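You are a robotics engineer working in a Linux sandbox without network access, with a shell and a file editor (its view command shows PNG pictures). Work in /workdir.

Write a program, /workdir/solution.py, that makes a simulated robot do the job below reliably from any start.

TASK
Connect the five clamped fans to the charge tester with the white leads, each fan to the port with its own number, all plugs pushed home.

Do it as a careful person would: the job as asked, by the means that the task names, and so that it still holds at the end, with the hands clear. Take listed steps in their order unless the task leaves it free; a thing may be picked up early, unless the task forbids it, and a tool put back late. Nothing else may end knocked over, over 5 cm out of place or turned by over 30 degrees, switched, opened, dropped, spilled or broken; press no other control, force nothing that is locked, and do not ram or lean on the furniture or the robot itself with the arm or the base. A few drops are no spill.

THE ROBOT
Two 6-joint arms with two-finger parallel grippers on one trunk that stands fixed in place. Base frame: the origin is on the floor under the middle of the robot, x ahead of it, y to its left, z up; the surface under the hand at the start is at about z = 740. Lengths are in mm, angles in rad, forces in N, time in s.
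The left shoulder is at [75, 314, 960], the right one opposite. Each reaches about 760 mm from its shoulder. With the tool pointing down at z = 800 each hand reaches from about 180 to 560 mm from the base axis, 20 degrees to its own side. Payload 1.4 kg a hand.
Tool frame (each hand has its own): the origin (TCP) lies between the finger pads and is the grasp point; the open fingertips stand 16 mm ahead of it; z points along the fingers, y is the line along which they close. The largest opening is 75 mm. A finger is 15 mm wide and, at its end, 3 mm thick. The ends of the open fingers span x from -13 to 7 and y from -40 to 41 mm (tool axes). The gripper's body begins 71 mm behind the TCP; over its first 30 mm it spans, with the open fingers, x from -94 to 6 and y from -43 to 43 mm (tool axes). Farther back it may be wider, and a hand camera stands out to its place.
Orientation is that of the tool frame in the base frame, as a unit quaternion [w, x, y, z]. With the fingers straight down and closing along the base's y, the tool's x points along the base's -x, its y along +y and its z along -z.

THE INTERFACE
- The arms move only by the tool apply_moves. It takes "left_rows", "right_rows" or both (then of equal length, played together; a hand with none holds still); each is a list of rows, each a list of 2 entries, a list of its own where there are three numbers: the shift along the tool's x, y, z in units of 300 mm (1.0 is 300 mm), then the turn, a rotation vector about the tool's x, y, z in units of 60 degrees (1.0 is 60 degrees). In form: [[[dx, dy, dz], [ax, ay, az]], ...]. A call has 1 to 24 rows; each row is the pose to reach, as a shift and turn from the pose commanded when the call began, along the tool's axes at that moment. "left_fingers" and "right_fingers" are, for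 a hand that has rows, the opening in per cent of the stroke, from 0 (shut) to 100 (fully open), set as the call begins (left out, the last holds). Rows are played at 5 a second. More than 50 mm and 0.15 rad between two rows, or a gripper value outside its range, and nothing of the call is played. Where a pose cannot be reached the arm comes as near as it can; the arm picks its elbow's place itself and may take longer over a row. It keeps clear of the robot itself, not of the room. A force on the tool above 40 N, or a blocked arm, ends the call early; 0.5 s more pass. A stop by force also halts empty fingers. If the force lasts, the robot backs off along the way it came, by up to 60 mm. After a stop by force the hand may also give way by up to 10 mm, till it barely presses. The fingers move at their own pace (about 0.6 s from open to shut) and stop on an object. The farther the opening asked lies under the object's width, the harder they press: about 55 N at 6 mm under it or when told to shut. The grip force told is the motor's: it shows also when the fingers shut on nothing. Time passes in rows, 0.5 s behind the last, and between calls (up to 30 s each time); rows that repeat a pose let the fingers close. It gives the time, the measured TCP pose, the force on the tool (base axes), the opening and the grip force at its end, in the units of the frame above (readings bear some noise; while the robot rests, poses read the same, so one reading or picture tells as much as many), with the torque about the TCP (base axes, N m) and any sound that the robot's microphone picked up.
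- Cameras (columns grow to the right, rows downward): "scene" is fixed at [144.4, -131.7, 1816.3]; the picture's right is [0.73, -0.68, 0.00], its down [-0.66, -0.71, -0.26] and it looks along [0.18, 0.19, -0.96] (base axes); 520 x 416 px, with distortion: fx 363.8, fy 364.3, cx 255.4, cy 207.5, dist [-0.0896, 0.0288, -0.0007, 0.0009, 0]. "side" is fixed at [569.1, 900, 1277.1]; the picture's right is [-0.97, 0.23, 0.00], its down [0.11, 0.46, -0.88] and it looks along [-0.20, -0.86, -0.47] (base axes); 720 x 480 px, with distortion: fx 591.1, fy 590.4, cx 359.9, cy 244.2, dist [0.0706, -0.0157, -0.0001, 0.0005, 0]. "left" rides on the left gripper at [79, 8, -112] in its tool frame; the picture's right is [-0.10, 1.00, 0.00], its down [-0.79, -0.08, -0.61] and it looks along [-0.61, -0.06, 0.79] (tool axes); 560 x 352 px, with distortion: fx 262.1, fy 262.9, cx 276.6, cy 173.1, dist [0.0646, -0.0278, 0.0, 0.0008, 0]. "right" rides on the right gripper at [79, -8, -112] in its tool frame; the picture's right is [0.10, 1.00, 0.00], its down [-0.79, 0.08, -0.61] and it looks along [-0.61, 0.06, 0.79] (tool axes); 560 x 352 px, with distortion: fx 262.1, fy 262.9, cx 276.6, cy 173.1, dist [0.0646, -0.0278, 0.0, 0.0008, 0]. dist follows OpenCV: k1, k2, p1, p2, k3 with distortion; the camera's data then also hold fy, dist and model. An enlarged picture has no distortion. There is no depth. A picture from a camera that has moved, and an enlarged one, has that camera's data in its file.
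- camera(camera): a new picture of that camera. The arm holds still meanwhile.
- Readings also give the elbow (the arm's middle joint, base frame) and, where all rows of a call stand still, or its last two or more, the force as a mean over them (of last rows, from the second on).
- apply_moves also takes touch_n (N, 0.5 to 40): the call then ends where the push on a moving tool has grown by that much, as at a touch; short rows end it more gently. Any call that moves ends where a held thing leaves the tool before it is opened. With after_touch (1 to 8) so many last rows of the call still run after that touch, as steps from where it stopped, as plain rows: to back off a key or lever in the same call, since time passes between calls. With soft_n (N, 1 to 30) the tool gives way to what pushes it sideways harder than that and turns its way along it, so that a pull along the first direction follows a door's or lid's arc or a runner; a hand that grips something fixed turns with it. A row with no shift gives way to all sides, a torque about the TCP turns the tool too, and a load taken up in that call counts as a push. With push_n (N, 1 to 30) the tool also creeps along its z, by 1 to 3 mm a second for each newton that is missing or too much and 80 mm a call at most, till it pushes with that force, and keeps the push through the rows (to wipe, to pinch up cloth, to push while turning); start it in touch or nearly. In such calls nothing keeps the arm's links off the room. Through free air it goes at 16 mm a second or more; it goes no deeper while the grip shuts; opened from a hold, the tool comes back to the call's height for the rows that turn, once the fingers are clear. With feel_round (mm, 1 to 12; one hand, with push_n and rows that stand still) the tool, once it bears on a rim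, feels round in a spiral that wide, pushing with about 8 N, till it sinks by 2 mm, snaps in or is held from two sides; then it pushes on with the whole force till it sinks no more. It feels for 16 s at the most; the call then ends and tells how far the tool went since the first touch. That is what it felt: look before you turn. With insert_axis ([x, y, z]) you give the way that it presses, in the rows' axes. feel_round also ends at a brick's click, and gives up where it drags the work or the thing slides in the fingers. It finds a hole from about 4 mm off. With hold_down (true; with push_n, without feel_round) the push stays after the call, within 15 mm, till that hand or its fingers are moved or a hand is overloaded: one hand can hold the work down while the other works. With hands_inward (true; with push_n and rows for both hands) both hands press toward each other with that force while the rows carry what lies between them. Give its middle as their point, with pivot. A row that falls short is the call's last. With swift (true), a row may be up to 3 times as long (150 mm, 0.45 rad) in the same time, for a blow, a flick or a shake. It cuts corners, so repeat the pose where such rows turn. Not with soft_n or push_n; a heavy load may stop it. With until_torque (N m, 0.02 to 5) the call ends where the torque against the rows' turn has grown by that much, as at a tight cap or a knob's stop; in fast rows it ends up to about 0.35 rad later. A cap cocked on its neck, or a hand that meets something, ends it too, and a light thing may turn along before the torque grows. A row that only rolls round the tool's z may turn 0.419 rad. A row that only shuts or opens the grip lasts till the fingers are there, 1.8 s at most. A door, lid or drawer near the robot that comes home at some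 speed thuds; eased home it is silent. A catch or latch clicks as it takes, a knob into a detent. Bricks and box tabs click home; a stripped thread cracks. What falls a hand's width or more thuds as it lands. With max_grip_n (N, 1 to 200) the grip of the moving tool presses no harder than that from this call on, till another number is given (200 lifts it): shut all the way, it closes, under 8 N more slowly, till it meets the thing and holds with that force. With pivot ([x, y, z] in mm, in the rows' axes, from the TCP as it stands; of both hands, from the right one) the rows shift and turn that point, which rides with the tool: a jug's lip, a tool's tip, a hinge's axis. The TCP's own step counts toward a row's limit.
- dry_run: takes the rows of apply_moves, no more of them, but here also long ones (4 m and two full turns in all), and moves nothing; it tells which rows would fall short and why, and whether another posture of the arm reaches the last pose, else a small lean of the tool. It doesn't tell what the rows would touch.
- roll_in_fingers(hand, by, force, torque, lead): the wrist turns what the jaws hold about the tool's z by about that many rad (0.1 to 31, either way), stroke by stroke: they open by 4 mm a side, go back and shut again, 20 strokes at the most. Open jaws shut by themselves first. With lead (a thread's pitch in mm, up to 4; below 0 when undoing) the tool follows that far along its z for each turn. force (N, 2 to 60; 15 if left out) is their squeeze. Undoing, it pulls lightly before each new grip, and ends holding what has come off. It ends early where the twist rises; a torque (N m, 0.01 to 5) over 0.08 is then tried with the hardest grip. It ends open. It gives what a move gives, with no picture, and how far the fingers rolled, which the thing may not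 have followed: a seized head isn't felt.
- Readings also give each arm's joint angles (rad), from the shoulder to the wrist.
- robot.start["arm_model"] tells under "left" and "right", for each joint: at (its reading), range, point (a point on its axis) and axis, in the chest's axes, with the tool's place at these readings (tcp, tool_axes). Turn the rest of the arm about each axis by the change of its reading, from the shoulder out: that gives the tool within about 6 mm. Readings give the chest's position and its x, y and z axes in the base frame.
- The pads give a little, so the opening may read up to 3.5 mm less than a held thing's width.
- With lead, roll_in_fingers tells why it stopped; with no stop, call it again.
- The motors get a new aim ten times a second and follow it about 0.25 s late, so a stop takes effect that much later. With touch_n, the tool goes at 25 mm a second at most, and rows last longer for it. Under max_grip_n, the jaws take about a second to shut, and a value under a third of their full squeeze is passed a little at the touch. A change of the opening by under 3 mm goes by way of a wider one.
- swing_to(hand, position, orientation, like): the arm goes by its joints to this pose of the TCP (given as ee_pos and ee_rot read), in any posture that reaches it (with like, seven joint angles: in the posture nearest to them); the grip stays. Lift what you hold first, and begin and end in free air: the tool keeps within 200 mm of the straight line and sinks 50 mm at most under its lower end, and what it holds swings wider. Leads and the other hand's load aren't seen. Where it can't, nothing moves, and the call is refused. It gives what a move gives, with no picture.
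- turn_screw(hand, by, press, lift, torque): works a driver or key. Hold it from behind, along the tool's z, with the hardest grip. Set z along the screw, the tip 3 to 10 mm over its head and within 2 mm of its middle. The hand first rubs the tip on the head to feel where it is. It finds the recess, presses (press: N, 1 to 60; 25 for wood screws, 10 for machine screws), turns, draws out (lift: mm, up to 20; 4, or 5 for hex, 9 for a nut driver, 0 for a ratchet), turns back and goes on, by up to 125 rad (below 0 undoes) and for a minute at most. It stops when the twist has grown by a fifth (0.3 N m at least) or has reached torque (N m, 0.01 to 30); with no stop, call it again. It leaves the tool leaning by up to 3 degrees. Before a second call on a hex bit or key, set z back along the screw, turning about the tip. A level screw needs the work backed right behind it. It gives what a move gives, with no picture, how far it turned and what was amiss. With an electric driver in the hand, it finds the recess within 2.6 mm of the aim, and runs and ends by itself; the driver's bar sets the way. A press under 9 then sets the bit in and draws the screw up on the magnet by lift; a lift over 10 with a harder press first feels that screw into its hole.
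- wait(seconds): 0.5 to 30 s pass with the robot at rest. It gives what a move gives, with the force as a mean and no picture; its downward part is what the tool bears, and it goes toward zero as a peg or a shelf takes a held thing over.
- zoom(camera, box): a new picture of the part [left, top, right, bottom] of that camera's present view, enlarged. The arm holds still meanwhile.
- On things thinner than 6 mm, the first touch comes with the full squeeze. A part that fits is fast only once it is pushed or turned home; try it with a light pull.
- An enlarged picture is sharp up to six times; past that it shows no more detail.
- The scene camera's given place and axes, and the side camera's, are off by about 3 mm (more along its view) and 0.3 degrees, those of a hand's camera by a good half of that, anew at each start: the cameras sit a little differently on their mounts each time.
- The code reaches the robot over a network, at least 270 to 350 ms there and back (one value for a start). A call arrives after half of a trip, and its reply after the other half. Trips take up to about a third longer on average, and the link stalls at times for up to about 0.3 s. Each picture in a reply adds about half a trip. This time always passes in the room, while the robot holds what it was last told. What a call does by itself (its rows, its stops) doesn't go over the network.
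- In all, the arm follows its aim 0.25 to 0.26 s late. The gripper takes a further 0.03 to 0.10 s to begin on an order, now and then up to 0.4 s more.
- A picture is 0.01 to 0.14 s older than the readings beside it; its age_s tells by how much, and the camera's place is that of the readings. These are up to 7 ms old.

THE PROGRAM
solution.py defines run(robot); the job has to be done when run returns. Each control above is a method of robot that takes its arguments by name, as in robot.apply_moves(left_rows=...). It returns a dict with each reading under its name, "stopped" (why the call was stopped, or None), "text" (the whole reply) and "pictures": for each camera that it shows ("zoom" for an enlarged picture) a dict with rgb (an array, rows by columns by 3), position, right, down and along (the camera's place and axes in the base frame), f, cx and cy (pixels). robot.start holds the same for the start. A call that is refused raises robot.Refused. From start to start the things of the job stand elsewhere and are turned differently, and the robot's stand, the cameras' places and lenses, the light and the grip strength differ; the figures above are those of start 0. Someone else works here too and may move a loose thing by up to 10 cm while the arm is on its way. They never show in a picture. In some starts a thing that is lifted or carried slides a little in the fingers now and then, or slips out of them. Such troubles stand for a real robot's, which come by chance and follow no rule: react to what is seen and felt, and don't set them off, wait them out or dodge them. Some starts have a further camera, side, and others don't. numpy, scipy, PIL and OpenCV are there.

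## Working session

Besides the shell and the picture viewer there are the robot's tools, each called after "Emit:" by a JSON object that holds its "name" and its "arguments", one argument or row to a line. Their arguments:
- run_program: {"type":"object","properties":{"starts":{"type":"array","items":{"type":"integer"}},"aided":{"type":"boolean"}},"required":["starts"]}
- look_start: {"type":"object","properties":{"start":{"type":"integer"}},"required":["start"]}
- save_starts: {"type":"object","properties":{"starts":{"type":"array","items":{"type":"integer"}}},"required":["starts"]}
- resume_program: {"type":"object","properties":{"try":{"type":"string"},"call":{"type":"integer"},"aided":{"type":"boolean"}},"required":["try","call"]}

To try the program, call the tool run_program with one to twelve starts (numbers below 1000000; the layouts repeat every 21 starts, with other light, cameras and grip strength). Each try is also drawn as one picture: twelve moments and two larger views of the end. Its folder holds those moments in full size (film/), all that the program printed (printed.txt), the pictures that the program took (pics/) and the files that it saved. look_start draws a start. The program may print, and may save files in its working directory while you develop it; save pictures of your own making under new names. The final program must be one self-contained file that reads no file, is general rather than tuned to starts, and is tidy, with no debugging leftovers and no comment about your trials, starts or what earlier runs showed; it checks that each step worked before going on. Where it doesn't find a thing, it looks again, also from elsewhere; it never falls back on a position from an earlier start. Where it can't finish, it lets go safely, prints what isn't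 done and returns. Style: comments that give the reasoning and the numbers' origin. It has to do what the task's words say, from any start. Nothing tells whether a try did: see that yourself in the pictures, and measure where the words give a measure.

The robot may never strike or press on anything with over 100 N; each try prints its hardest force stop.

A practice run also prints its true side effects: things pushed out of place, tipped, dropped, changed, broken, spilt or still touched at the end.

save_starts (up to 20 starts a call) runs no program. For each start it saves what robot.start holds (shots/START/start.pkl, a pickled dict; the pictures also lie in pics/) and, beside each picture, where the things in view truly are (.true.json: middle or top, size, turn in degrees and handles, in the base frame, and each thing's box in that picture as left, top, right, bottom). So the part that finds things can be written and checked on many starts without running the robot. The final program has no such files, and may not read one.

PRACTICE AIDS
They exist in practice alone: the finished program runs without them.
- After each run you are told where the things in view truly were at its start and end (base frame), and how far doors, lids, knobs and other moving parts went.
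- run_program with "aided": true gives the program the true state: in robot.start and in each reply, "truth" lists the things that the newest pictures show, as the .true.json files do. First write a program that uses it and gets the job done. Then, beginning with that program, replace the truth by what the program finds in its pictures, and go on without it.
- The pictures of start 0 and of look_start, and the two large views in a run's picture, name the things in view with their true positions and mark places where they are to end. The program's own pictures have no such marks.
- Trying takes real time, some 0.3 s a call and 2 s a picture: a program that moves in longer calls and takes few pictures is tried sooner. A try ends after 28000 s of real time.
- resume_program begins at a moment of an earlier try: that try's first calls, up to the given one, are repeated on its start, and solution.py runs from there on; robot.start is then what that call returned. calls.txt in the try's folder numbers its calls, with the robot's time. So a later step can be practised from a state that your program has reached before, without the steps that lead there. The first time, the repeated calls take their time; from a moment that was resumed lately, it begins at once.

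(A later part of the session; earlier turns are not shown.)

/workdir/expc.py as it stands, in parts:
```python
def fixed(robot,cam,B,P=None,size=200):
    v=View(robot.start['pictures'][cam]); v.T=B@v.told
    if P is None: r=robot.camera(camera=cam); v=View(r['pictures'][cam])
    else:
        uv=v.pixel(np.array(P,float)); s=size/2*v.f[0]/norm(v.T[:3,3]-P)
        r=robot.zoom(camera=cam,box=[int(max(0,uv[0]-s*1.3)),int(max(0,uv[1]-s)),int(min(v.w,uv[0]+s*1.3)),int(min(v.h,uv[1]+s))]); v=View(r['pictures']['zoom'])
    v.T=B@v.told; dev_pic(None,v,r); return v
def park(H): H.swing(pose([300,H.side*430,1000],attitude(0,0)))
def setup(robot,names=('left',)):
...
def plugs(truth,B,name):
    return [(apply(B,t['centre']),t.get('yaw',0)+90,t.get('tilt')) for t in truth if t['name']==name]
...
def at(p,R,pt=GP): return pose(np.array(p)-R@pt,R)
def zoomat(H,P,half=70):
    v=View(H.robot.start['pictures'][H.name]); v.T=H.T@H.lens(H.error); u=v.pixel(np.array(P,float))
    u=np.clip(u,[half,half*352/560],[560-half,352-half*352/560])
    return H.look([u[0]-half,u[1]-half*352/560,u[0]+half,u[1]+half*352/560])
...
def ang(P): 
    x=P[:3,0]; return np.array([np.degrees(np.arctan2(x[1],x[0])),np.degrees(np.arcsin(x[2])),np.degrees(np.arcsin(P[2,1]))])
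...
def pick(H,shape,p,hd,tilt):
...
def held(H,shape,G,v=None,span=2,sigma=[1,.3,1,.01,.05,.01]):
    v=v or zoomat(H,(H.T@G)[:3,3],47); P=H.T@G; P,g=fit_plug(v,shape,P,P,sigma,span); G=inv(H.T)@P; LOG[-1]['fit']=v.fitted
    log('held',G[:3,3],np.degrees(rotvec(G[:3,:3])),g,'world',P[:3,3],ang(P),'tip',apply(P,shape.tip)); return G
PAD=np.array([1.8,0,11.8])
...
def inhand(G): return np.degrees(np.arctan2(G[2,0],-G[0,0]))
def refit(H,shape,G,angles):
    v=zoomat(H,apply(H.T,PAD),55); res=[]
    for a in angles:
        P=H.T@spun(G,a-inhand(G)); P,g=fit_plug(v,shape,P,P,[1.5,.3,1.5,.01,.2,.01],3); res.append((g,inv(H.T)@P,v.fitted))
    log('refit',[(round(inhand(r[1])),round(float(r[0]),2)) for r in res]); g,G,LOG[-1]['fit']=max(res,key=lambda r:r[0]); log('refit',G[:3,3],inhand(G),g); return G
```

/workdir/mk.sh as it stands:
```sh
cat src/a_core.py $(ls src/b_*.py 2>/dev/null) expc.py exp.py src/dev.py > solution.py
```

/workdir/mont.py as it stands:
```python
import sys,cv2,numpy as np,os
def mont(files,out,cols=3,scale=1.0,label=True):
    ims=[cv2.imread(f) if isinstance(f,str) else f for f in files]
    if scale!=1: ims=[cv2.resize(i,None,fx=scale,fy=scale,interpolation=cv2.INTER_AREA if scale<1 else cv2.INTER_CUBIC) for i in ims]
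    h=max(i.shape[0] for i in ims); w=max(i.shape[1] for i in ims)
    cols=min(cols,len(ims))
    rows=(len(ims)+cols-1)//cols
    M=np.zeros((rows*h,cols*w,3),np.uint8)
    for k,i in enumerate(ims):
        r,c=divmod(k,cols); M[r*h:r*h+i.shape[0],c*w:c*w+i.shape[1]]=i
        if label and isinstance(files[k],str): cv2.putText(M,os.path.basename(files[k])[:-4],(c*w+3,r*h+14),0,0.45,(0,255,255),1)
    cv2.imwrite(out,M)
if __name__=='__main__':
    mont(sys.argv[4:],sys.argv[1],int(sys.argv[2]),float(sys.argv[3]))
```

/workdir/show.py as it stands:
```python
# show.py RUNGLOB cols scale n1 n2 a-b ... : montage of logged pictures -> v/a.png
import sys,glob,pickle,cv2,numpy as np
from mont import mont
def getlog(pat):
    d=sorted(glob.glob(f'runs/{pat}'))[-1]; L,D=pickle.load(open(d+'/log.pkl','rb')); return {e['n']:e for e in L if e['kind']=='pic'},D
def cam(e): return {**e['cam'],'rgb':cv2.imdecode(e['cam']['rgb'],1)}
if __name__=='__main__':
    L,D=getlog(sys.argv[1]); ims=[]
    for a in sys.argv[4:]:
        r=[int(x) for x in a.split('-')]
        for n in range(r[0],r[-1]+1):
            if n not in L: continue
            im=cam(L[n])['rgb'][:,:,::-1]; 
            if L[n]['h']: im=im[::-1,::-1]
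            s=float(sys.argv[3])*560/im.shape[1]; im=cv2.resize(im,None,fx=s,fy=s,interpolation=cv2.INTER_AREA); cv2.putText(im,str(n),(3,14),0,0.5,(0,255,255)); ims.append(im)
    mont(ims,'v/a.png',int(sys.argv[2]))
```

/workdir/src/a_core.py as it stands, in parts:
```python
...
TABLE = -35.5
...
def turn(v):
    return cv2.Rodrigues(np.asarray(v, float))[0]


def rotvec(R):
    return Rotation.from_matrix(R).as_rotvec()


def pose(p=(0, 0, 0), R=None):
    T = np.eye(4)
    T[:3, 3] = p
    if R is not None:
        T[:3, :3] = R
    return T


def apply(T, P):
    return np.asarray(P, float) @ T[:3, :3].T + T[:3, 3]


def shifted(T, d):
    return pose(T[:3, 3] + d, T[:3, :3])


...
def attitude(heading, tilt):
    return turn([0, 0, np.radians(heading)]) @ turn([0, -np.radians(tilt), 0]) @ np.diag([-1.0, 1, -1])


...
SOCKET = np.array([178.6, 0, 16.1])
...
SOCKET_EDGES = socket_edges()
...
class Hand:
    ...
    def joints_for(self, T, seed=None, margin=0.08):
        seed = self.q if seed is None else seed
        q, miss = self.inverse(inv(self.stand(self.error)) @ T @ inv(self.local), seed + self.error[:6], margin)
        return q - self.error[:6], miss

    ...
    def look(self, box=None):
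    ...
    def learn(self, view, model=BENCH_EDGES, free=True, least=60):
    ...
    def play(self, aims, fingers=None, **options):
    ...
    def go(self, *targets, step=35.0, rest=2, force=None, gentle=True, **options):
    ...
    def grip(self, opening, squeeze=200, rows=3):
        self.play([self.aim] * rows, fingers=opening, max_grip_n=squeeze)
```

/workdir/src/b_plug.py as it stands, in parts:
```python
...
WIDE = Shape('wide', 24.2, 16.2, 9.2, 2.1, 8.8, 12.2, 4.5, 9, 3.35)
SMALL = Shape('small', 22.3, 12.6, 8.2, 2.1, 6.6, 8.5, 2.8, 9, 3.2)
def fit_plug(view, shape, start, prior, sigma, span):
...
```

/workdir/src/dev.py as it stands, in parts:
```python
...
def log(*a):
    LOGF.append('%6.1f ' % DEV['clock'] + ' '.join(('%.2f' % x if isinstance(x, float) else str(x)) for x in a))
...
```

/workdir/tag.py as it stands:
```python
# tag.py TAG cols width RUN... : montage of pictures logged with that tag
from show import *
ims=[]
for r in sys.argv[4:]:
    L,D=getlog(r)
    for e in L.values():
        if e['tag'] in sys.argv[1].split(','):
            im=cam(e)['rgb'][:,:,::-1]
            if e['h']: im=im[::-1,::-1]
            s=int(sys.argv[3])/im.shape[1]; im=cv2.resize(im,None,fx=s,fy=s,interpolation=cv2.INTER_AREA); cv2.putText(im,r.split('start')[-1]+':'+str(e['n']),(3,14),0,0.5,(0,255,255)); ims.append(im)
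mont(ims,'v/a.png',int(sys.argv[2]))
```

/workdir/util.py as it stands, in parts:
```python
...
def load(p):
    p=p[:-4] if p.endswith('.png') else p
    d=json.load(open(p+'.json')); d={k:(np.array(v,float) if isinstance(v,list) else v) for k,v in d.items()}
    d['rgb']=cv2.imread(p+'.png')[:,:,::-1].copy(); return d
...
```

View /workdir/v/a.png

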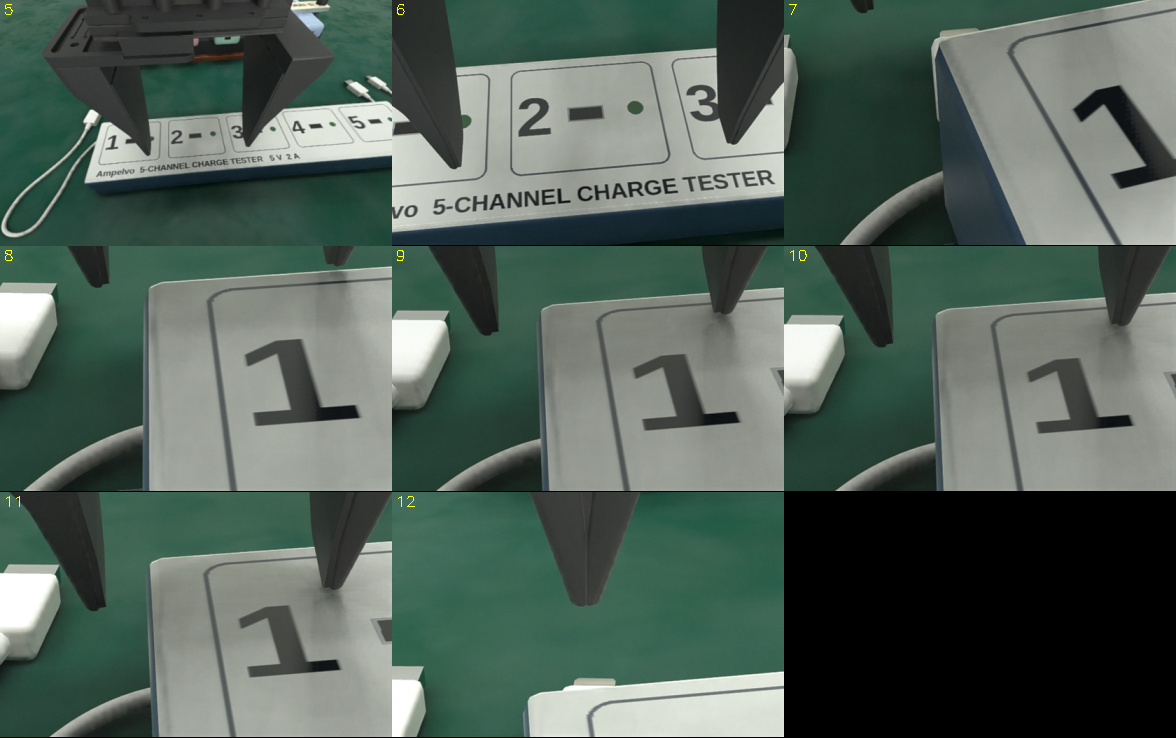

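```bash
cd /workdir
python3 - <<'E'
import json,pickle,numpy as np
t=json.load(open('shots/0/pics/000_side.true.json'))
for x in (t if isinstance(t,list) else t['things']):
    if 'lead' in x['name']: print(x)
s=pickle.load(open('shots/0/start.pkl','rb'))
print(s['arm_model']['left'])
E
sed -n '/^def run/,/^import pickle/p' runs/014_start0/solution.py; sed -n '/^def run/,/^import pickle/p' runs/012_start0/solution.py
```

```text
{'name': 'charging lead', 'centre': [543.0, 265.0, 742.0], 'corners': [[614.0, 291.0, 744.0], [587.0, 323.0, 744.0], [488.0, 246.0, 742.0], [503.0, 221.0, 742.0]], 'top_z': 744.0, 'box': [218, 347, 311, 406]}
{'name': 'charging lead', 'centre': [449.0, 347.0, 742.0], 'corners': [[523.0, 331.0, 744.0], [518.0, 373.0, 744.0], [393.0, 361.0, 742.0], [393.0, 332.0, 742.0]], 'top_z': 744.0, 'box': [293, 384, 400, 426]}
{'name': 'charging lead', 'centre': [355.0, 238.0, 742.0], 'corners': [[428.0, 255.0, 744.0], [406.0, 290.0, 744.0], [298.0, 226.0, 742.0], [310.0, 199.0, 742.0]], 'top_z': 744.0, 'box': [353, 319, 433, 367]}
{'name': 'charging lead', 'centre': [437.0, -157.0, 757.0], 'corners': [[454.0, -208.0, 756.0], [444.0, -81.0, 744.0], [430.0, -84.0, 746.0], [436.0, -212.0, 779.0]], 'top_z': 783.0, 'box': [290, 198, 314, 245]}
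{'name': 'charging lead', 'centre': [521.0, -167.0, 742.0], 'corners': [[592.0, -185.0, 744.0], [482.0, -124.0, 742.0], [465.0, -147.0, 742.0], [573.0, -222.0, 744.0]], 'top_z': 744.0, 'box': [232, 218, 291, 239]}
{'at': [-0.75695, 0.0829, 0.0, 1.81549, 1.24721, 1.57882, -0.74665], 'range': [[-2.58309, 3.01942], [-1.53589, 2.05949], [0.0, 0.0], [0.03491, 3.05433], [-1.53589, 1.53589], [0.03491, 3.10669], [-2.05949, 2.05949]], 'point': [[60.0, 300.0, -40.9], [74.6, 313.7, 0.0], [74.6, 313.7, 0.0], [90.4, 328.7, 263.1], [273.1, 501.3, 241.1], [301.6, 528.2, 166.9], [272.6, 501.2, 131.8]], 'axis': [[0.0, 0.0, -1.0], [-0.6867, 0.7269, 0.0], [0.0, 0.0, 0.0], [-0.6867, 0.7269, 0.0], [-0.6867, 0.7269, 0.0], [0.7269, 0.6867, -0.004], [0.0084, -0.0031, 1.0]], 'slides': [False, False, False, False, False, False, False], 'tcp': [227.5, 501.2, 1.2], 'tool_axes': [[-0.9999, -0.0102, 0.0084], [-0.0102, 0.9999, 0.0032], [-0.0084, 0.0031, -1.0]]}
def run(robot):
    B,(H,)=setup(robot)
    P=plugs(robot.start['truth'],B,'wide plug'); p,hd,_=min(P,key=lambda t:norm(t[0][:2]-[80,260])); log(p,hd)
    G=pick(H,WIDE,p+H.error[6:9],hd,33)
    y=0; S=np.array([0.,y,0]); RS=turn([0,np.pi/2,0])
    def tipat(d): return pose(S+d,RS)@pose(-WIDE.tip)@inv(G)
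    def side(): fixed(robot,'side',B,[40,100,50],340); tr(B,'small plug',[50,80,0])
    H.go(shifted(H.T,[0,0,90]),at([100,200,60],attitude(0,15),PAD),at([100,y,60],attitude(0,15),PAD)); side()
    R=attitude(0,-8)
    H.go(at([-20,y,50],attitude(0,0),PAD),at([-70,y,40],R,PAD),at([-70,y,8],R,PAD)); H.learn(H.look()); side()
    H.grip(0,1,5); log('pad grip',H.width,H.reply['left_finger_force'])
    way=[(-61,8,-8),(-56.5,12,-7),(-51,14.5,-5),(-46,16,-2),(-39,17,2)]
    for F in (1.5,2.5,3.5,4.5,6):
        x0=apply(H.T,PAD)[0]
        H.go(*[at([x,y,z],attitude(0,t),PAD) for x,z,t in way if x>x0],step=2,force=np.array([F,0,0]))
        log('pad',F,apply(H.T,PAD),H.width,H.reply['left_finger_force'])
        if apply(H.T,PAD)[0]>-42: break
    log('pad',apply(H.T,PAD)); H.grip(0); fixed(robot,'side',B,[-45,y,15],80)
    H.go(shifted(H.T,[-5,0,12]),at([-85,y,40],attitude(0,0),PAD)); G=refit(H,WIDE,G,(70,85,100,115,130))
    H.go(tipat([0,0,25]),tipat([0,0,12])); H.learn(H.look()); side()
    def see(tag,free=False):
        v=zoomat(H,S,110); H.learn(v,free=free,least=30); P=H.T@G; P2,g=fit_plug(v,WIDE,P,P,[.5,.3,.5,.01,.05,.01],1.5)
        log('SEE',tag,apply(P,WIDE.tip)-S,np.degrees(rotvec(P[:3,:3]@RS.T)),'refit',apply(P2,WIDE.tip)-S,g,'F',H.force)
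    H.go(tipat([0,0,-1]),step=3,force=np.array([0,0,-1.])); see('touch')
    for F in (3,6,9,12,15,18,21,24,27):
        H.go(tipat([0,0,-8]),step=2,force=np.array([0,0.,-F]),rest=4); t=H.reply['text']; see('F%d'%F)
        if 'snap' in t: break
    fixed(robot,'side',B,S,80); tr(B,'wide plug',S)
    H.go(H.T,rest=4); see('relax')
    H.grip(30); see('open')
    H.go(shifted(H.T,[0,0,60]),at([20,70,170],attitude(0,5))); H.look(); side(); tr(B,'wide plug',S)
import pickle, time, traceback
def run(robot):
    try: _run(robot)
    except Exception:
        print(traceback.format_exc()[-700:]); log(traceback.format_exc())
    finally: dev_dump()
def run(robot):
    B,(H,)=setup(robot)
    P=plugs(robot.start['truth'],B,'small plug'); p,hd,_=min(P,key=lambda t:norm(t[0][:2]-[80,260])); log(p,hd)
    G=pick(H,SMALL,p+H.error[6:9],hd,30)
    S=SOCKET+[0,70,0]
    def tipat(d): return pose(S+d-SMALL.tip)@inv(G)
    T=shifted(H.T,[0,0,230]); H.go(T); fixed(robot,'side',B,T[:3,3]-[50,0,130],340); tr(B,'wide plug',T[:3,3]-[50,0,130]); log('TRUE tool',H.T[:3,3])
    for d in ([-40,30,220],[-40,30,160],[-40,30,110],[-30,15,60],[-20,0,10]):
        H.go(tipat(d)); fixed(robot,'side',B,[100,100,80],340); tr(B,'wide plug',[100,120,0]); log('TRUE tool',H.T[:3,3])
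    H.learn(H.look()); G=held(H,SMALL,G)
    def see(tag,free=False):
        v=zoomat(H,S-[5,0,0],135); H.learn(v,SOCKET_EDGES,free=free,least=30); P=H.T@G; P2,g=fit_plug(v,SMALL,P,P,[.5,.3,.5,.01,.05,.01],1.5)
        log('SEE',tag,apply(P,SMALL.tip)-S,ang(P),'refit',apply(P2,SMALL.tip)-S,ang(P2)[1],g,'F',H.force); return apply(P,SMALL.tip)-S
    H.go(tipat([-12,0,0]),step=10)
    for dy,dz in ((0,0),(0,1),(0,-1),(1.5,0),(-1.5,0),(0,2),(0,-2),(3,0),(-3,0),(0,3.5),(0,-3.5)):
        H.go(tipat([1,dy,dz]),step=3,force=np.array([1.,0,0])); see('touch %s %s'%(dy,dz))
        H.go(shifted(H.T,[2,0,0]),step=0.7,force=np.array([6.,0,0]),rest=3); see('   in')
        H.go(H.T,rest=3); H.go(shifted(H.T,[-12,0,0]),step=4)
    H.go(tipat([1,0,0]),step=3,force=np.array([1.,0,0])); see('touch')
    for F in (3,6,8,10,12,14):
        H.go(tipat([6.5,0,0]),step=2,force=np.array([F,0,0.]),rest=4); t=H.reply['text']; see('F%d'%F)
        if 'snap' in t: break
    fixed(robot,'side',B,[170,70,15],80); tr(B,'small plug',S)
    H.go(H.T,rest=4); see('relax')
    H.grip(30); log(H.T[:3,3]); v=zoomat(H,S-[5,0,0],135); H.learn(v,SOCKET_EDGES,free=False,least=30); held(H,SMALL,inv(H.T)@pose(S-[11,0,0]),sigma=[2,2,2,.05,.05,.05])
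    H.go(shifted(H.T,[-10,0,40]),at([120,70,100],attitude(0,10))); H.look(); fixed(robot,'side',B,[100,70,15],260); tr(B,'small plug',[170,70,15]); tr(B,'wide plug',[100,120,0])
import pickle, time, traceback
def run(robot):
    try: _run(robot)
    except Exception:
        print(traceback.format_exc()[-700:]); log(traceback.format_exc())
    finally: dev_dump()
```

```bash
cd /workdir && grep -E "TRUE|bench| go " runs/015_start1/log.txt | sed -n '1p;10,32p' | cut -c1-150; python3 - <<'E'
from show import *
L,D=getlog('015_start1')
for n in (5,6,7,13): c=cam(L[n]); print(c['rgb'].shape,c['f'])
E
python3 tag.py lay 4 300 015_start1
```

```text
   0.0 bench 0.89 [-396.   -66.  -775.5]
  35.7 go l [166.1 194.  -18.7] err [4.2 1.6 5.3] [ 0.1 -1.   0.3] F [-1.4  2.1  2.7] w 34.10 
  38.3 go l [165.9 193.7 -18.7] err [4.7 1.8 5.3] [ 0.1 -1.   0.4] F [-0.7  1.8  2.6] w 34.10 
  42.9 go l [170.  193.5  10.7] err [-1.9 -0.6 -4.3] [ 0.1  0.5 -0.1] F [-0.2  0.2  0. ] w 11.20 
  48.8 go l [157.5  -0.1 351.7] err [ -26.3   13.2 -160.8] [ 5.3  9.6 -1.3] F [ 0.7 -0.7  0.7] w 11.20 miss 166
  50.4 TRUE hang [ 89.6  94.6 -21.4] 143.00 65 [737.0, 770.0]
  51.5 TRUE hang [ 89.6  94.6 -21.4] 143.00 65 [737.0, 770.0]
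  52.6 TRUE hang [ 89.6  94.6 -21.4] 143.00 66 [737.0, 770.0]
  53.8 TRUE hang [ 89.6  94.6 -21.4] 143.00 66 [737.0, 770.0]
  54.9 TRUE hang [ 89.6  94.6 -21.4] 143.00 66 [737.0, 770.0]
  56.0 TRUE hang [ 89.6  94.6 -21.4] 143.00 66 [737.0, 770.0]
  61.5 go l [165.   16.2 351.7] err [ -25.3   10.9 -163.7] [3.3 9.8 1.4] F [ 3.2 -1.1  0.5] w 11.20 miss 166
  61.5 TRUE hang -50 0 [ 89.6 106.6 -16.4] 117.00 45 [738.0, 779.0]
  69.8 go l [162.4 -13.6 351.7] err [ -16.5   11.1 -197.6] [ 1.   0.7 -4.5] F [1.2 0.4 0.1] w 11.20 miss 199
  69.8 TRUE hang 40 0 [ 97.6  90.6 -26.4] 74.00 72 [737.0, 762.0]
  75.8 go l [152.4  -0.1 334.5] err [ 1.5  4.  -2.7] [0.1 0.6 0.2] F [ 1.7 -2.3  0.4] w 11.20 
  75.8 TRUE hang 0 40 [130.6   8.6   7.6] 168.00 3 [762.0, 804.0]
  83.5 go l [197.5  39.9 341.7] err [ -47.3   20.4 -167.5] [ 5.3 12.6 -1.2] F [-2.4  0.6 -0.7] w 11.20 miss 183
  83.5 TRUE a top [ 73.6  42.6 -22.4] 118.00 60 [737.0, 770.0]
  90.7 go l [149.5  -0.1  31.7] err [1.  3.2 0.3] [-0.1  0.2  0.1] F [-3.4  1.4  0.7] w 11.20 
  92.3 TRUE a [ 94.6  49.6 -24.4] 13.00 63 [737.0, 764.0]
  94.8 go l [117.5  -0.1  71.7] err [ 0.1 -1.6 -2.5] [-0.3  0.2 -0. ] F [ 3.  -0.1 -0.1] w 11.20 
 102.0 go l [197.5  89.9 341.7] err [ -35.1   10.7 -162.9] [ 3.8 12.7 -0.7] F [-1.8 -0.4 -1.7] w 11.20 miss 164
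 102.0 TRUE b top [ 96.6  73.6 -23.4] 130.00 63 [737.0, 768.0]
(352, 560, 3) 262.1
(350, 560, 3) 733.5
(350, 560, 3) 1228.4
(482, 720, 3) 1109.2
```

View /workdir/v/a.png

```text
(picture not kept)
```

```bash
cd /workdir && ls runs | tail -3 && head -c 300 exp.py
```

```text
014_start3
015_start1
015_start4
def run(robot):
    B,(H,)=setup(robot)
    P=plugs(robot.start['truth'],B,'small plug'); p,hd,_=min(P,key=lambda t:norm(t[0][:2]-[110,230])); log(p,hd)
    G=pick(H,SMALL,p+H.error[6:9],hd,30)
    S=SOCKET+[0,0,0]
```

```bash
cd /workdir
cat > exp.py <<'E'
def lookpose(H,p,d=280,hd=0,t0=-10):
    for t in range(t0,70,5):
        T=at(p,attitude(hd,t),np.array([79-.342*d,0,-112+.94*d]))
        if H.joints_for(T)[1]<1: return T
def run(robot):
    B,(R,H)=setup(robot,('right','left'))
    park(H)
    for K in (R,H):
        s=K.side; DEV['tag']='survey'
        for p in ([0,s*330],[210,s*330],[100,s*200]):
            K.go(lookpose(K,[*p,TABLE]),fingers=75); K.learn(K.look())
        if K is R: park(R)
    DEV['tag']=None
    P=plugs(robot.start['truth'],B,'small plug'); p,hd,_=min(P,key=lambda t:norm(t[0][:2]-[110,250])); log(p,hd)
    G=pick(H,SMALL,p+H.error[6:9],hd,33)
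    y=0; S=SOCKET+[0,y,0]
    def tipat(d,hd=0,up=0): return pose(S+d,turn([0,0,np.radians(hd)])@turn([0,-np.radians(up),0]))@pose(-SMALL.tip)@inv(G)
    def w(tag):
        t=min([t for t in H.reply['truth'] if t['name']=='wide plug'] or [dict(centre=[0,0,0])],key=lambda t:norm(apply(B,t['centre'])-[110,60,30]))
        c=apply(B,t['centre'])+H.error[6:9]; log('TRUE',tag,c,t.get('yaw',0)+90,t.get('tilt'),t.get('foot_top_z')); return c
    def side(c=[80,30,20],s=220):
        DEV['tag']='side'; fixed(robot,'side' if 'side' in robot.start['pictures'] else 'scene',B,c,s); DEV['tag']=None
    H.go(shifted(H.T,[0,0,100]),tipat([-20,150,340],0,55),tipat([-20,45,340],0,55),rest=10); side([100,30,170],400); H.play([H.aim]); w('hang')
    H.go(tipat([-20,45,270],0,50),tipat([-45,20,150],0,20),tipat([-25,0,30]),tipat([-12,0,0]),step=18); side(); H.play([H.aim]); w('laid')
    H.learn(H.look()); G=held(H,SMALL,G)
    def see(tag):
        v=zoomat(H,S-[5,0,0],135); H.learn(v,SOCKET_EDGES,free=False,least=30); log('SEE',tag,apply(H.T@G,SMALL.tip)-S,'F',H.force)
    see('front'); H.go(tipat([1,0,-1.5]),step=3,force=np.array([1.,0,0])); see('touch')
    for F in (3,6,8,10,12,14):
        H.go(tipat([6.5,0,0]),step=2,force=np.array([F,0,0.]),rest=4); t=H.reply['text']; see('F%d'%F)
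        if 'snap' in t: break
    H.go(H.T,rest=4); H.grip(30); H.go(shifted(H.T,[-10,0,50]))
    DEV['tag']='landed'; H.go(lookpose(H,[100,y+55,TABLE],220),fingers=75); H.learn(H.look()); H.play([H.aim]); c=w('look'); v=zoomat(H,c,50); DEV['tag']=None
    res=[]
    for hd in (-20,10,40,70,100):
        P=pose(c,turn([0,0,np.radians(hd)])@turn([0,.4,0])); P,g=fit_plug(v,WIDE,P,P,[5,5,4,.3,.3,.3],8); res.append((g,P)); log(hd,g,P[:3,3],ang(P))
    P=max(res,key=lambda r:r[0])[1]
    def gr(P,up): return at(apply(P,[-1,0,-.5])+[0,0,up],attitude(ang(P)[0],20),PAD)
    H.go(gr(P,40),fingers=34)
    for i in range(4):
        v=zoomat(H,P[:3,3],60); P,g=fit_plug(v,WIDE,P,P,[3,3,3,.1,.1,.1],5); e=apply(inv(P),apply(H.T,PAD)); log('wide',P[:3,3],ang(P),g,e)
        if abs(e[0]+1)<1.5 and abs(e[2]+.5)<1.5: break
        H.go(gr(P,10 if i==0 else 4),gr(P,8 if i==0 else 0),step=8)
    G=inv(H.T)@P; H.grip(0); log('rel',G[:3,3],inhand(G),'w',H.width)
    G=pose(G[:3,3]*[1,0,1],turn([0,np.arctan2(-G[2,0],G[0,0]),0])); H.go(shifted(H.T,[0,0,20])); G=held(H,WIDE,G); side()
    yp=y+45; R=attitude(0,0); DEV['tag']='pivot'
    H.go(at([70,yp,15],R,PAD),at([56,yp,0],R,PAD)); H.learn(H.look()); side([45,yp,10],110)
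    H.grip(0,1,5); log('pad grip',H.width,H.reply['left_finger_force'])
    for F,way in ((1,[(44,-4),(40,-10)]),(2,[(35,-11)]),(3,[(35,-11)]),(4.5,[(35,-11)]),(6,[(35,-11)])):
        H.go(*[at([x,yp,z],R,PAD) for x,z in way],step=2,force=np.array([-F,0,0]),rest=3); DEV['tag']='pivot'; H.learn(H.look(),free=False); log('pad',F,apply(H.T,PAD),ang(H.T),H.width); side([40,yp,0],90)
    H.grip(0); H.go(H.T,rest=3); H.go(shifted(H.T,[10,0,5]),at([60,yp,70],attitude(0,5),PAD)); DEV['tag']='pivot'; G=refit(H,WIDE,G,(60,70,80,90,100)); side()
    S=np.array([0.,y,0]); RS=turn([0,np.pi/2,0])
    def tipat(d): return pose(S+d,RS)@pose(-WIDE.tip)@inv(G)
    H.go(tipat([0,0,30]),tipat([0,0,12])); H.learn(H.look()); side()
    def see(tag):
        v=zoomat(H,S,110); H.learn(v,free=False,least=30); P=H.T@G; log('SEE',tag,apply(P,WIDE.tip)-S,np.degrees(rotvec(P[:3,:3]@RS.T)),'F',H.force)
    H.go(tipat([0,0,-1]),step=3,force=np.array([0,0,-1.])); see('touch')
    for F in (3,6,9,12,15,18):
        H.go(tipat([0,0,-8]),step=2,force=np.array([0,0.,-F]),rest=4); t=H.reply['text']; see('F%d'%F)
        if 'snap' in t: break
    H.go(H.T,rest=4); H.grip(30); H.go(shifted(H.T,[0,0,60]),lookpose(H,[40,y+30,0],260),fingers=40); DEV['tag']='end'; H.look(); zoomat(H,S,70); side(); park(H); side([150,0,20],330)
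E
sh mk.sh
```

```text
(no output)
```

Emit:
{"name": "run_program", "arguments": {
  "starts": [0,1,3],
  "aided": true
}}

```text
start 0: the program ran to its end; ended at 263 s after 138 calls; force stops 0; side effects: usb lead a is still touched; usb lead is still touched; picture: runs/016_start0/film.png
truly, at the start (base frame, mm): charging lead middle [543.0, 265.0, 742.0]; wide plug middle [603.0, 335.0, 744.0], turned -54.0 degrees; small plug middle [628.0, 301.0, 744.0], turned -54.0 degrees; charging lead middle [449.0, 347.0, 742.0]; wide plug middle [538.0, 374.0, 744.0], turned -86.0 degrees; small plug middle [541.0, 332.0, 744.0], turned -86.0 degrees; charging lead middle [355.0, 238.0, 742.0]; wide plug middle [424.0, 300.0, 744.0], turned -61.0 degrees; small plug middle [444.0, 263.0, 744.0], turned -61.0 degrees; charging lead middle [437.0, -157.0, 757.0]; wide plug middle [464.0, -85.0, 744.0], turned -104.0 degrees; small plug middle [455.0, -125.0, 745.0], turned -104.0 degrees; charging lead middle [521.0, -167.0, 742.0]; wide plug middle [610.0, -195.0, 744.0], turned -121.0 degrees; small plug middle [588.0, -231.0, 744.0], turned -121.0 degrees
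truly, at the end (base frame, mm): charging lead middle [543.0, 265.0, 742.0]; wide plug middle [603.0, 335.0, 744.0], turned -54.0 degrees; small plug middle [628.0, 301.0, 744.0], turned -54.0 degrees; charging lead middle [449.0, 347.0, 742.0]; wide plug middle [538.0, 374.0, 744.0], turned -86.0 degrees; small plug middle [541.0, 332.0, 744.0], turned -86.0 degrees; charging lead middle [455.0, -30.0, 786.0]; wide plug middle [440.0, 3.0, 759.0], turned -88.0 degrees; small plug middle [563.0, 20.0, 790.0], turned -90.0 degrees; charging lead middle [437.0, -157.0, 757.0]; wide plug middle [464.0, -85.0, 744.0], turned -104.0 degrees; small plug middle [455.0, -125.0, 745.0], turned -104.0 degrees; charging lead middle [521.0, -167.0, 742.0]; wide plug middle [610.0, -195.0, 744.0], turned -121.0 degrees; small plug middle [588.0, -231.0, 744.0], turned -121.0 degrees
Traceback (most recent call last):
  File "solution.py", line 614, in run
    try: _run(robot)
         ~~~~^^^^^^^
  File "solution.py", line 590, in run
    H.go(tipat([0,0,-8]),step=2,force=np.array([0,0.,-F]),rest=4); t=H.reply['text']; see('F%d'%F)
    ~~~~^^^^^^^^^^^^^^^^^^^^^^^^^^^^^^^^^^^^^^^^^^^^^^^^^^^^^^^^^
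  File "solution.py", line 396, in go
    self.play(aims + aims[-1:] * rest, **options)
    ~~~~~~~~~^^^^^^^^^^^^^^^^^^^^^^^^^^^^^^^^^^^^
  File "solution.py", line 369, in play
    raise Stopped(self.reply['stopped'] or 'out of reach')
<run_path>.Stopped: stopped in row 17 (left hand): the arm was blocked; the commanded pose is now the measured one

start 1: the program ran to its end; ended at 324 s after 158 calls; force stops 0; side effects: none; picture: runs/016_start1/film.png
truly, at the start (base frame, mm): charging lead middle [401.0, 508.0, 742.0]; wide plug middle [486.0, 545.0, 744.0], turned -79.0 degrees; small plug middle [494.0, 504.0, 744.0], turned -79.0 degrees; charging lead middle [375.0, 427.0, 742.0]; wide plug middle [468.0, 425.0, 744.0], turned -104.0 degrees; small plug middle [457.0, 384.0, 744.0], turned -104.0 degrees; charging lead middle [485.0, 306.0, 742.0]; wide plug middle [578.0, 304.0, 744.0], turned -105.0 degrees; small plug middle [567.0, 263.0, 744.0], turned -105.0 degrees; charging lead middle [461.0, -159.0, 742.0]; wide plug middle [554.0, -183.0, 744.0], turned -126.0 degrees; small plug middle [529.0, -217.0, 744.0], turned -126.0 degrees; charging lead middle [399.0, -292.0, 742.0]; wide plug middle [492.0, -301.0, 744.0], turned -108.0 degrees; small plug middle [479.0, -340.0, 744.0], turned -108.0 degrees
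truly, at the end (base frame, mm): charging lead middle [401.0, 508.0, 742.0]; wide plug middle [486.0, 545.0, 744.0], turned -79.0 degrees; small plug middle [494.0, 504.0, 744.0], turned -79.0 degrees; charging lead middle [375.0, 427.0, 742.0]; wide plug middle [468.0, 425.0, 744.0], turned -104.0 degrees; small plug middle [457.0, 384.0, 744.0], turned -104.0 degrees; charging lead middle [482.0, 9.0, 756.0]; wide plug middle [473.0, 36.0, 744.0], turned -88.0 degrees; small plug middle [561.0, 72.0, 789.0], turned -98.0 degrees; charging lead middle [461.0, -159.0, 742.0]; wide plug middle [554.0, -183.0, 744.0], turned -126.0 degrees; small plug middle [529.0, -217.0, 744.0], turned -126.0 degrees; charging lead middle [399.0, -292.0, 742.0]; wide plug middle [492.0, -301.0, 744.0], turned -108.0 degrees; small plug middle [479.0, -340.0, 744.0], turned -108.0 degrees

start 3: the program ran to its end; ended at 134 s after 75 calls; force stops 0; side effects: usb lead c is still touched; picture: runs/016_start3/film.png
truly, at the start (base frame, mm): charging lead middle [446.0, 478.0, 742.0]; wide plug middle [536.0, 497.0, 744.0], turned -91.0 degrees; small plug middle [535.0, 455.0, 744.0], turned -91.0 degrees; charging lead middle [416.0, 307.0, 742.0]; wide plug middle [495.0, 355.0, 744.0], turned -72.0 degrees; small plug middle [508.0, 315.0, 744.0], turned -72.0 degrees; charging lead middle [509.0, 256.0, 742.0]; wide plug middle [579.0, 317.0, 744.0], turned -62.0 degrees; small plug middle [599.0, 280.0, 744.0], turned -62.0 degrees; charging lead middle [499.0, -217.0, 742.0]; wide plug middle [585.0, -183.0, 744.0], turned -81.0 degrees; small plug middle [592.0, -224.0, 744.0], turned -81.0 degrees; charging lead middle [377.0, -314.0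, 742.0]; wide plug middle [466.0, -286.0, 744.0], turned -85.0 degrees; small plug middle [469.0, -328.0, 744.0], turned -85.0 degrees
truly, at the end (base frame, mm): charging lead middle [446.0, 478.0, 742.0]; wide plug middle [536.0, 497.0, 744.0], turned -91.0 degrees; small plug middle [535.0, 455.0, 744.0], turned -91.0 degrees; charging lead middle [416.0, 307.0, 742.0]; wide plug middle [495.0, 355.0, 744.0], turned -72.0 degrees; small plug middle [508.0, 315.0, 744.0], turned -72.0 degrees; charging lead middle [505.0, 9.0, 782.0]; wide plug middle [554.0, 57.0, 748.0], turned -81.0 degrees; small plug middle [613.0, 20.0, 791.0], turned -90.0 degrees; charging lead middle [499.0, -217.0, 742.0]; wide plug middle [585.0, -183.0, 744.0], turned -81.0 degrees; small plug middle [592.0, -224.0, 744.0], turned -81.0 degrees; charging lead middle [377.0, -314.0, 742.0]; wide plug middle [466.0, -286.0, 744.0], turned -85.0 degrees; small plug middle [469.0, -328.0, 744.0], turned -85.0 degrees
Traceback (most recent call last):
  File "solution.py", line 614, in run
    try: _run(robot)
         ~~~~^^^^^^^
  File "solution.py", line 561, in run
    H.go(tipat([6.5,0,0]),step=2,force=np.array([F,0,0.]),rest=4); t=H.reply['text']; see('F%d'%F)
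    ~~~~^^^^^^^^^^^^^^^^^^^^^^^^^^^^^^^^^^^^^^^^^^^^^^^^^^^^^^^^^
  File "solution.py", line 396, in go
    self.play(aims + aims[-1:] * rest, **options)
    ~~~~~~~~~^^^^^^^^^^^^^^^^^^^^^^^^^^^^^^^^^^^^
  File "solution.py", line 369, in play
    raise Stopped(self.reply['stopped'] or 'out of reach')
<run_path>.Stopped: stopped in row 6 (left hand): the arm was blocked; the commanded pose is now the measured one
```

```bash
cd /workdir && python3 tag.py side 6 230 016_start0 016_start1 016_start3; grep -vE "PIC|learn" runs/016_start0/log.txt | sed -n '24,200p' | cut -c1-130
```

```text
  75.9 on table [ 49.2 244.9 -30.3] [29.4 -0.4  0.1] 1.00 from [ 47.3 246.6 -31.4] 29.00
  78.7 go l [ 42.8 241.3 -12. ] err [-1.2 -1.5 -1.8] [-0.1  0.4 -0.5] F [-0.7 -0.2  0.8] w 34.00 
  78.7 on table [ 49.4 244.5 -30.3] [29.4 -0.2  0.3] 0.99 heel err [-1.4 -0.1  5. ]
  81.1 go l [ 43.  240.9 -18.1] err [-1.2  0.6 -0.7] [-0.1  0.5 -0.2] F [-1.   0.   1.4] w 34.00 
  81.1 on table [ 49.3 244.7 -30.5] [29.4 -0.   0.3] 0.96 heel err [-0.7  1.4  0.3]
  83.3 rel [ 0.1 -1.4 14.9] w 11.20
  83.3 pred [ 0.1 -0.  14.9] [  -0.  -147.4   -0. ]
  85.6 go l [ 43.5 242.3   6.4] err [-0.1 -0.2 -0.5] [-0.  -0.1 -0. ] F [ 0.   0.6 -1.1] w 11.20 
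  85.6 held [ 1.   0.  14.6] [   0.1 -147.1    0.3] 0.91 world [ 49.7 245.8  -6.1] [29.5  0.2  0.1] tip [ 65.2 254.5  -6. ]
  93.9 go l [133.9  45.  343.1] err [-1.5 -1.  -9.1] [ 0.1  1.4 -0.2] F [-1.3  2.3 -0.5] w 11.20 
  95.5 TRUE hang [120.3  84.6  18.6] 171.00 10 [771.0, 815.0]
 102.7 go l [141.8   0.   28.9] err [-1.   0.6  0.4] [ 0.3  0.1 -0. ] F [-4.2  1.1  0.1] w 11.20 
 104.3 TRUE laid [ 75.3  42.6 -24.4] 46.00 66 [737.0, 763.0]
 104.3 held [ 1.   0.  14.4] [   0.2 -148.     0.3] 0.91 world [147.2   1.3  15.3] [-0.2  0.5  0.5] tip [165.    1.2  15.5]
 104.3 SEE front [-13.9   0.9  -0.4] F [-3.3  2.4  0.8]
 108.5 go l [155.1   0.   27.3] err [ 0.2 -0.5  1.3] [-0.  -0.2 -0.1] F [-4.3  1.1 -0.1] w 11.20 
 108.5 SEE touch [ 0.3 -0.9  0.6] F [-4.3  1.1 -0.1]
 111.5 go l [160.6   0.   28.8] err [-4.2 -0.8  0.7] [ 0.2  0.7 -0.4] F [-7.9  2.6  0.7] w 11.20 
 111.5 SEE F3 [ 1.1 -0.9  0.7] F [-7.9  2.6  0.7]
 114.5 go l [160.6   0.   28.8] err [-3.5 -0.8  0.6] [ 0.1  0.6 -0.4] F [-12.    2.4   0.6] w 11.20 
 114.5 SEE F6 [ 2.5 -0.6  0.5] F [-12.    2.4   0.6]
 117.3 go l [160.6   0.   28.8] err [-2.4 -0.4  0.3] [ 0.1  0.6 -0.2] F [-9.7  0.8 -0.9] w 11.20 
 117.3 SEE F8 [ 3.1 -0.5  0.5] F [-9.7  0.8 -0.9]
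 120.2 go l [160.6   0.   28.8] err [-2.  -0.8  0.1] [-0.1  0.5 -0.2] F [-11.2   0.9  -0.4] w 11.20 
 120.2 SEE F10 [ 3.7 -0.3  0.5] F [-11.2   0.9  -0.4]
 122.8 go l [160.6   0.   28.8] err [-1.3  0.1  0.1] [-0.1  0.4 -0.1] F [-13.2   0.1   0.1] w 11.20 
 122.8 SEE F12 [ 4.8 -0.4  0.2] F [-13.2   0.1   0.1]
 125.4 TEXT ['heard: snap']
 125.4 go l [160.6   0.   28.8] err [ 2.1  0.2 -0.6] [-0.5 -0.1  0.1] F [-13.9  -0.8   1.5] w 11.20 
 125.4 SEE F14 [ 7.9 -0.1  0.2] F [-13.9  -0.8   1.5]
 128.2 go l [162.    0.1  29. ] err [-0.9  1.1 -1.2] [ 0.2  0.4 -0. ] F [-3.3 -0.1  1. ] w 11.20 
 132.3 go l [151.8   0.3  78.5] err [-0.4 -0.4 -3.8] [ 0.2  0.5 -0.2] F [ 0.8  0.2 -0.4] w 30.40 
 135.4 go l [95.5 55.  59.3] err [ 0.3 -1.2  1. ] [-0.1 -0.2  0.1] F [-4.8  2.6 -0.7] w 74.90 
 137.1 TRUE look [ 74.8  45.7 -24. ] 45.00 68 [737.0, 761.0]
 137.1 -20 0.31 [ 70.7  44.8 -18.1] [ 15.8 -38.6  39.2]
 137.1 10 0.24 [ 69.1  42.2 -15.2] [ 39.4 -32.4  19.9]
 137.1 40 1.00 [ 71.3  39.6 -26.1] [ 44.3 -22.8   0.1]
 137.1 70 0.49 [ 74.5  42.2 -28.8] [ 34.4 -40.7 -35.1]
 137.1 100 0.63 [ 71.   41.6 -22.2] [ 44.4 -22.4 -54.3]
 141.5 go l [68.9 37.2 25.5] err [-0.6 -0.7 -2.3] [-0.2  0.2  0. ] F [ 1.  -0.8 -0.8] w 34.00 
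 141.5 wide [ 74.9  36.1 -26. ] [ 43.9 -25.1  -0.3] 0.90 [-18.4   4.9  33.4]
 144.5 go l [72.4 33.6 -6.4] err [ 0.5 -1.1  1.6] [-0.2 -0.2 -0. ] F [-0.9  1.1  0.8] w 34.00 
 144.5 wide [ 74.9  36.3 -26.9] [ 44.2 -22.6   0.1] 1.00 [-6.1 -1.5  9.7]
 147.2 go l [ 72.4  33.9 -15.3] err [ 0.3 -1.9  2.1] [-0.3 -0.3 -0.1] F [-0.3 -0.3  2.2] w 34.00 
 147.2 wide [ 75.1  37.  -27. ] [ 44.3 -22.6   0.2] 1.00 [-2.9 -2.   1.9]
 149.6 go l [ 72.6  34.6 -15.3] err [ 0.9 -1.4  1.8] [-0.2 -0.4 -0. ] F [-0.1  1.3  1.1] w 34.00 
 149.6 wide [ 75.1  37.5 -27.2] [ 44.3 -22.6   0.2] 1.00 [-1.7 -1.4  2.1]
 152.0 go l [ 72.6  35.1 -15.6] err [ 1.7 -0.7  1.7] [-0.3 -0.4  0.1] F [-0.5 -0.2  1. ] w 34.00 
 153.7 rel [ 2.   1.8 13.4] 42.66 w 14.90
 156.0 go l [73.9 34.5  5. ] err [-1.7  1.2 -3. ] [ 0.3  0.4 -0. ] F [-0.9 -0.4 -1.5] w 14.90 
 156.0 held [ 1.6  0.  13.7] [   0.2 -139.7   -0.7] 1.00 world [ 74.7  38.7 -10.8] [ 44.2 -20.3  -0.4] tip [ 88.8  52.3 -18.1]
 161.0 go l [57.8 45.  11.8] err [-1.7 -3.1 -2.8] [0.3 0.1 0.4] F [ 2.9 -1.3 -0.6] w 14.90 
 163.9 pad grip 15.50 5.00
 167.9 go l [41.8 45.   1.8] err [ 0.4 -0.2  3.4] [-0.4  0.   0.1] F [ 3.7 -0.9  1.2] w 15.50 
 167.9 pad 1 [40.3 47.2 -7.8] [-179.5    0.5    0.1] 15.50
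 171.8 go l [36.8 45.   0.8] err [3.6 1.  3.7] [ 0.1 -0.5  0.1] F [ 5.4 -1.1  0.6] w 15.50 
 171.8 pad 2 [39.5 46.6 -8.4] [-179.7    0.     0.1] 15.50
 175.9 go l [36.8 45.   0.8] err [1.7 0.5 3.4] [-0.1 -0.3 -0. ] F [ 5.6 -0.9 -0.6] w 15.50 
 175.9 pad 3 [36.8 45.3 -7.4] [180.   -0.4  -0.2] 15.50
 179.6 go l [36.8 45.   0.8] err [0.6 0.2 2.3] [-0.1 -0.2 -0.1] F [3.  1.4 1.8] w 15.50 
 179.6 pad 4.50 [35.5 44.6 -8.5] [179.7  -0.7  -0.2] 15.50
 183.3 go l [36.8 45.   0.8] err [-0.8 -0.3  1.6] [0.3 0.2 0. ] F [ 4.6  0.9 -0.2] w 15.50 
 183.3 pad 6 [35.8 45.1 -7.4] [-179.6   -0.2    0.2] 15.50
 187.7 go l [37.4 45.2  4. ] err [ 1.  -0.8 -0.1] [-0.1 -0.2 -0. ] F [-0.6  2.3  1.2] w 14.90 
 190.6 go l [60.8 45.  81.9] err [-0.4 -0.3 -3. ] [0.1 0.6 0.1] F [ 0.5 -0.5 -0.9] w 14.90 
 190.6 refit [(57, 0.52), (67, 0.67), (79, 0.43), (80, 0.42), (99, 0.04)]
 190.6 refit [ 1.1  0.  13.9] 66.96 0.67
 195.3 go l [ 6.5 -0.1 45.3] err [ 34.1  -2.7 -49.7] [ -4.6 -13.1   0.8] F [ 4.6  1.3 10.7] w 14.90 miss 87
 204.4 go l [ 6.5 -0.1 32.3] err [ 32.6  -7.7 -36.7] [ -6.6 -12.8   1.4] F [ 6.5  3.5 18.9] w 14.90 miss 85
 204.4 SEE touch [ 40.4 -11.8 -38. ] [ -6.6 -12.8   1.5] F [ 6.5  3.5 18.9]
 216.2 go l [ 6.5 -0.1 25.3] err [ 31.8 -10.3 -30.9] [ -7.8 -12.2   1.7] F [ 6.1  3.4 21.6] w 14.90 miss 82
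 216.2 SEE F3 [ 39.3 -14.9 -39.3] [ -7.9 -12.2   1.7] F [ 6.1  3.4 21.6]
 228.2 go l [ 6.5 -0.1 25.3] err [ 32.2 -10.4 -32.1] [ -7.8 -12.2   2.2] F [ 4.8  1.9 23.6] w 14.90 miss 82
 228.2 SEE F6 [ 39.7 -15.2 -40.1] [ -7.8 -12.3   2.2] F [ 4.8  1.9 23.6]
 240.0 go l [ 6.5 -0.1 25.3] err [ 33.  -10.8 -33. ] [ -7.9 -12.3   2.2] F [ 4.5  1.2 25.7] w 14.90 miss 82
 240.0 SEE F9 [ 40.5 -15.7 -40.9] [ -7.9 -12.3   2.2] F [ 4.5  1.2 25.7]
 251.8 go l [ 6.5 -0.1 25.3] err [ 33.7 -11.4 -33.2] [ -8.1 -12.4   2.2] F [ 4.5  1.7 27.2] w 14.90 miss 82
 251.8 SEE F12 [ 41.1 -16.5 -41.5] [ -8.1 -12.4   2.2] F [ 4.5  1.7 27.2]
 262.6 TEXT ['stops so far: 1', 'stopped in row 17 (left hand): the arm was blocked; the commanded pose is now the measured one']
 262.6 Traceback (most recent call last):
  File "solution.py", line 614, in run
    try: _run(robot)
         ~~~~^^^^^^^
  File "solution.py", line 590, in run
    H.go(tipat([0,0,-8]),step=2,force=np.array([0,0.,-F]),rest=4); t=H.reply['text']; see('F%d'%F)
    ~~~~^^^^^^^^^^^^^^^^^^^^^^^^^^^^^^^^^^^^^^^^^^^^^^^^^^^^^^^^^
  File "solution.py", line 396, in go
    self.play(aims + aims[-1:] * rest, **options)
    ~~~~~~~~~^^^^^^^^^^^^^^^^^^^^^^^^^^^^^^^^^^^^
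  File "solution.py", line 369, in play
    raise Stopped(self.reply['stopped'] or 'out of reach')
<run_path>.Stopped: stopped in row 17 (left hand): the arm was blocked; the commanded pose is now the measured one
```

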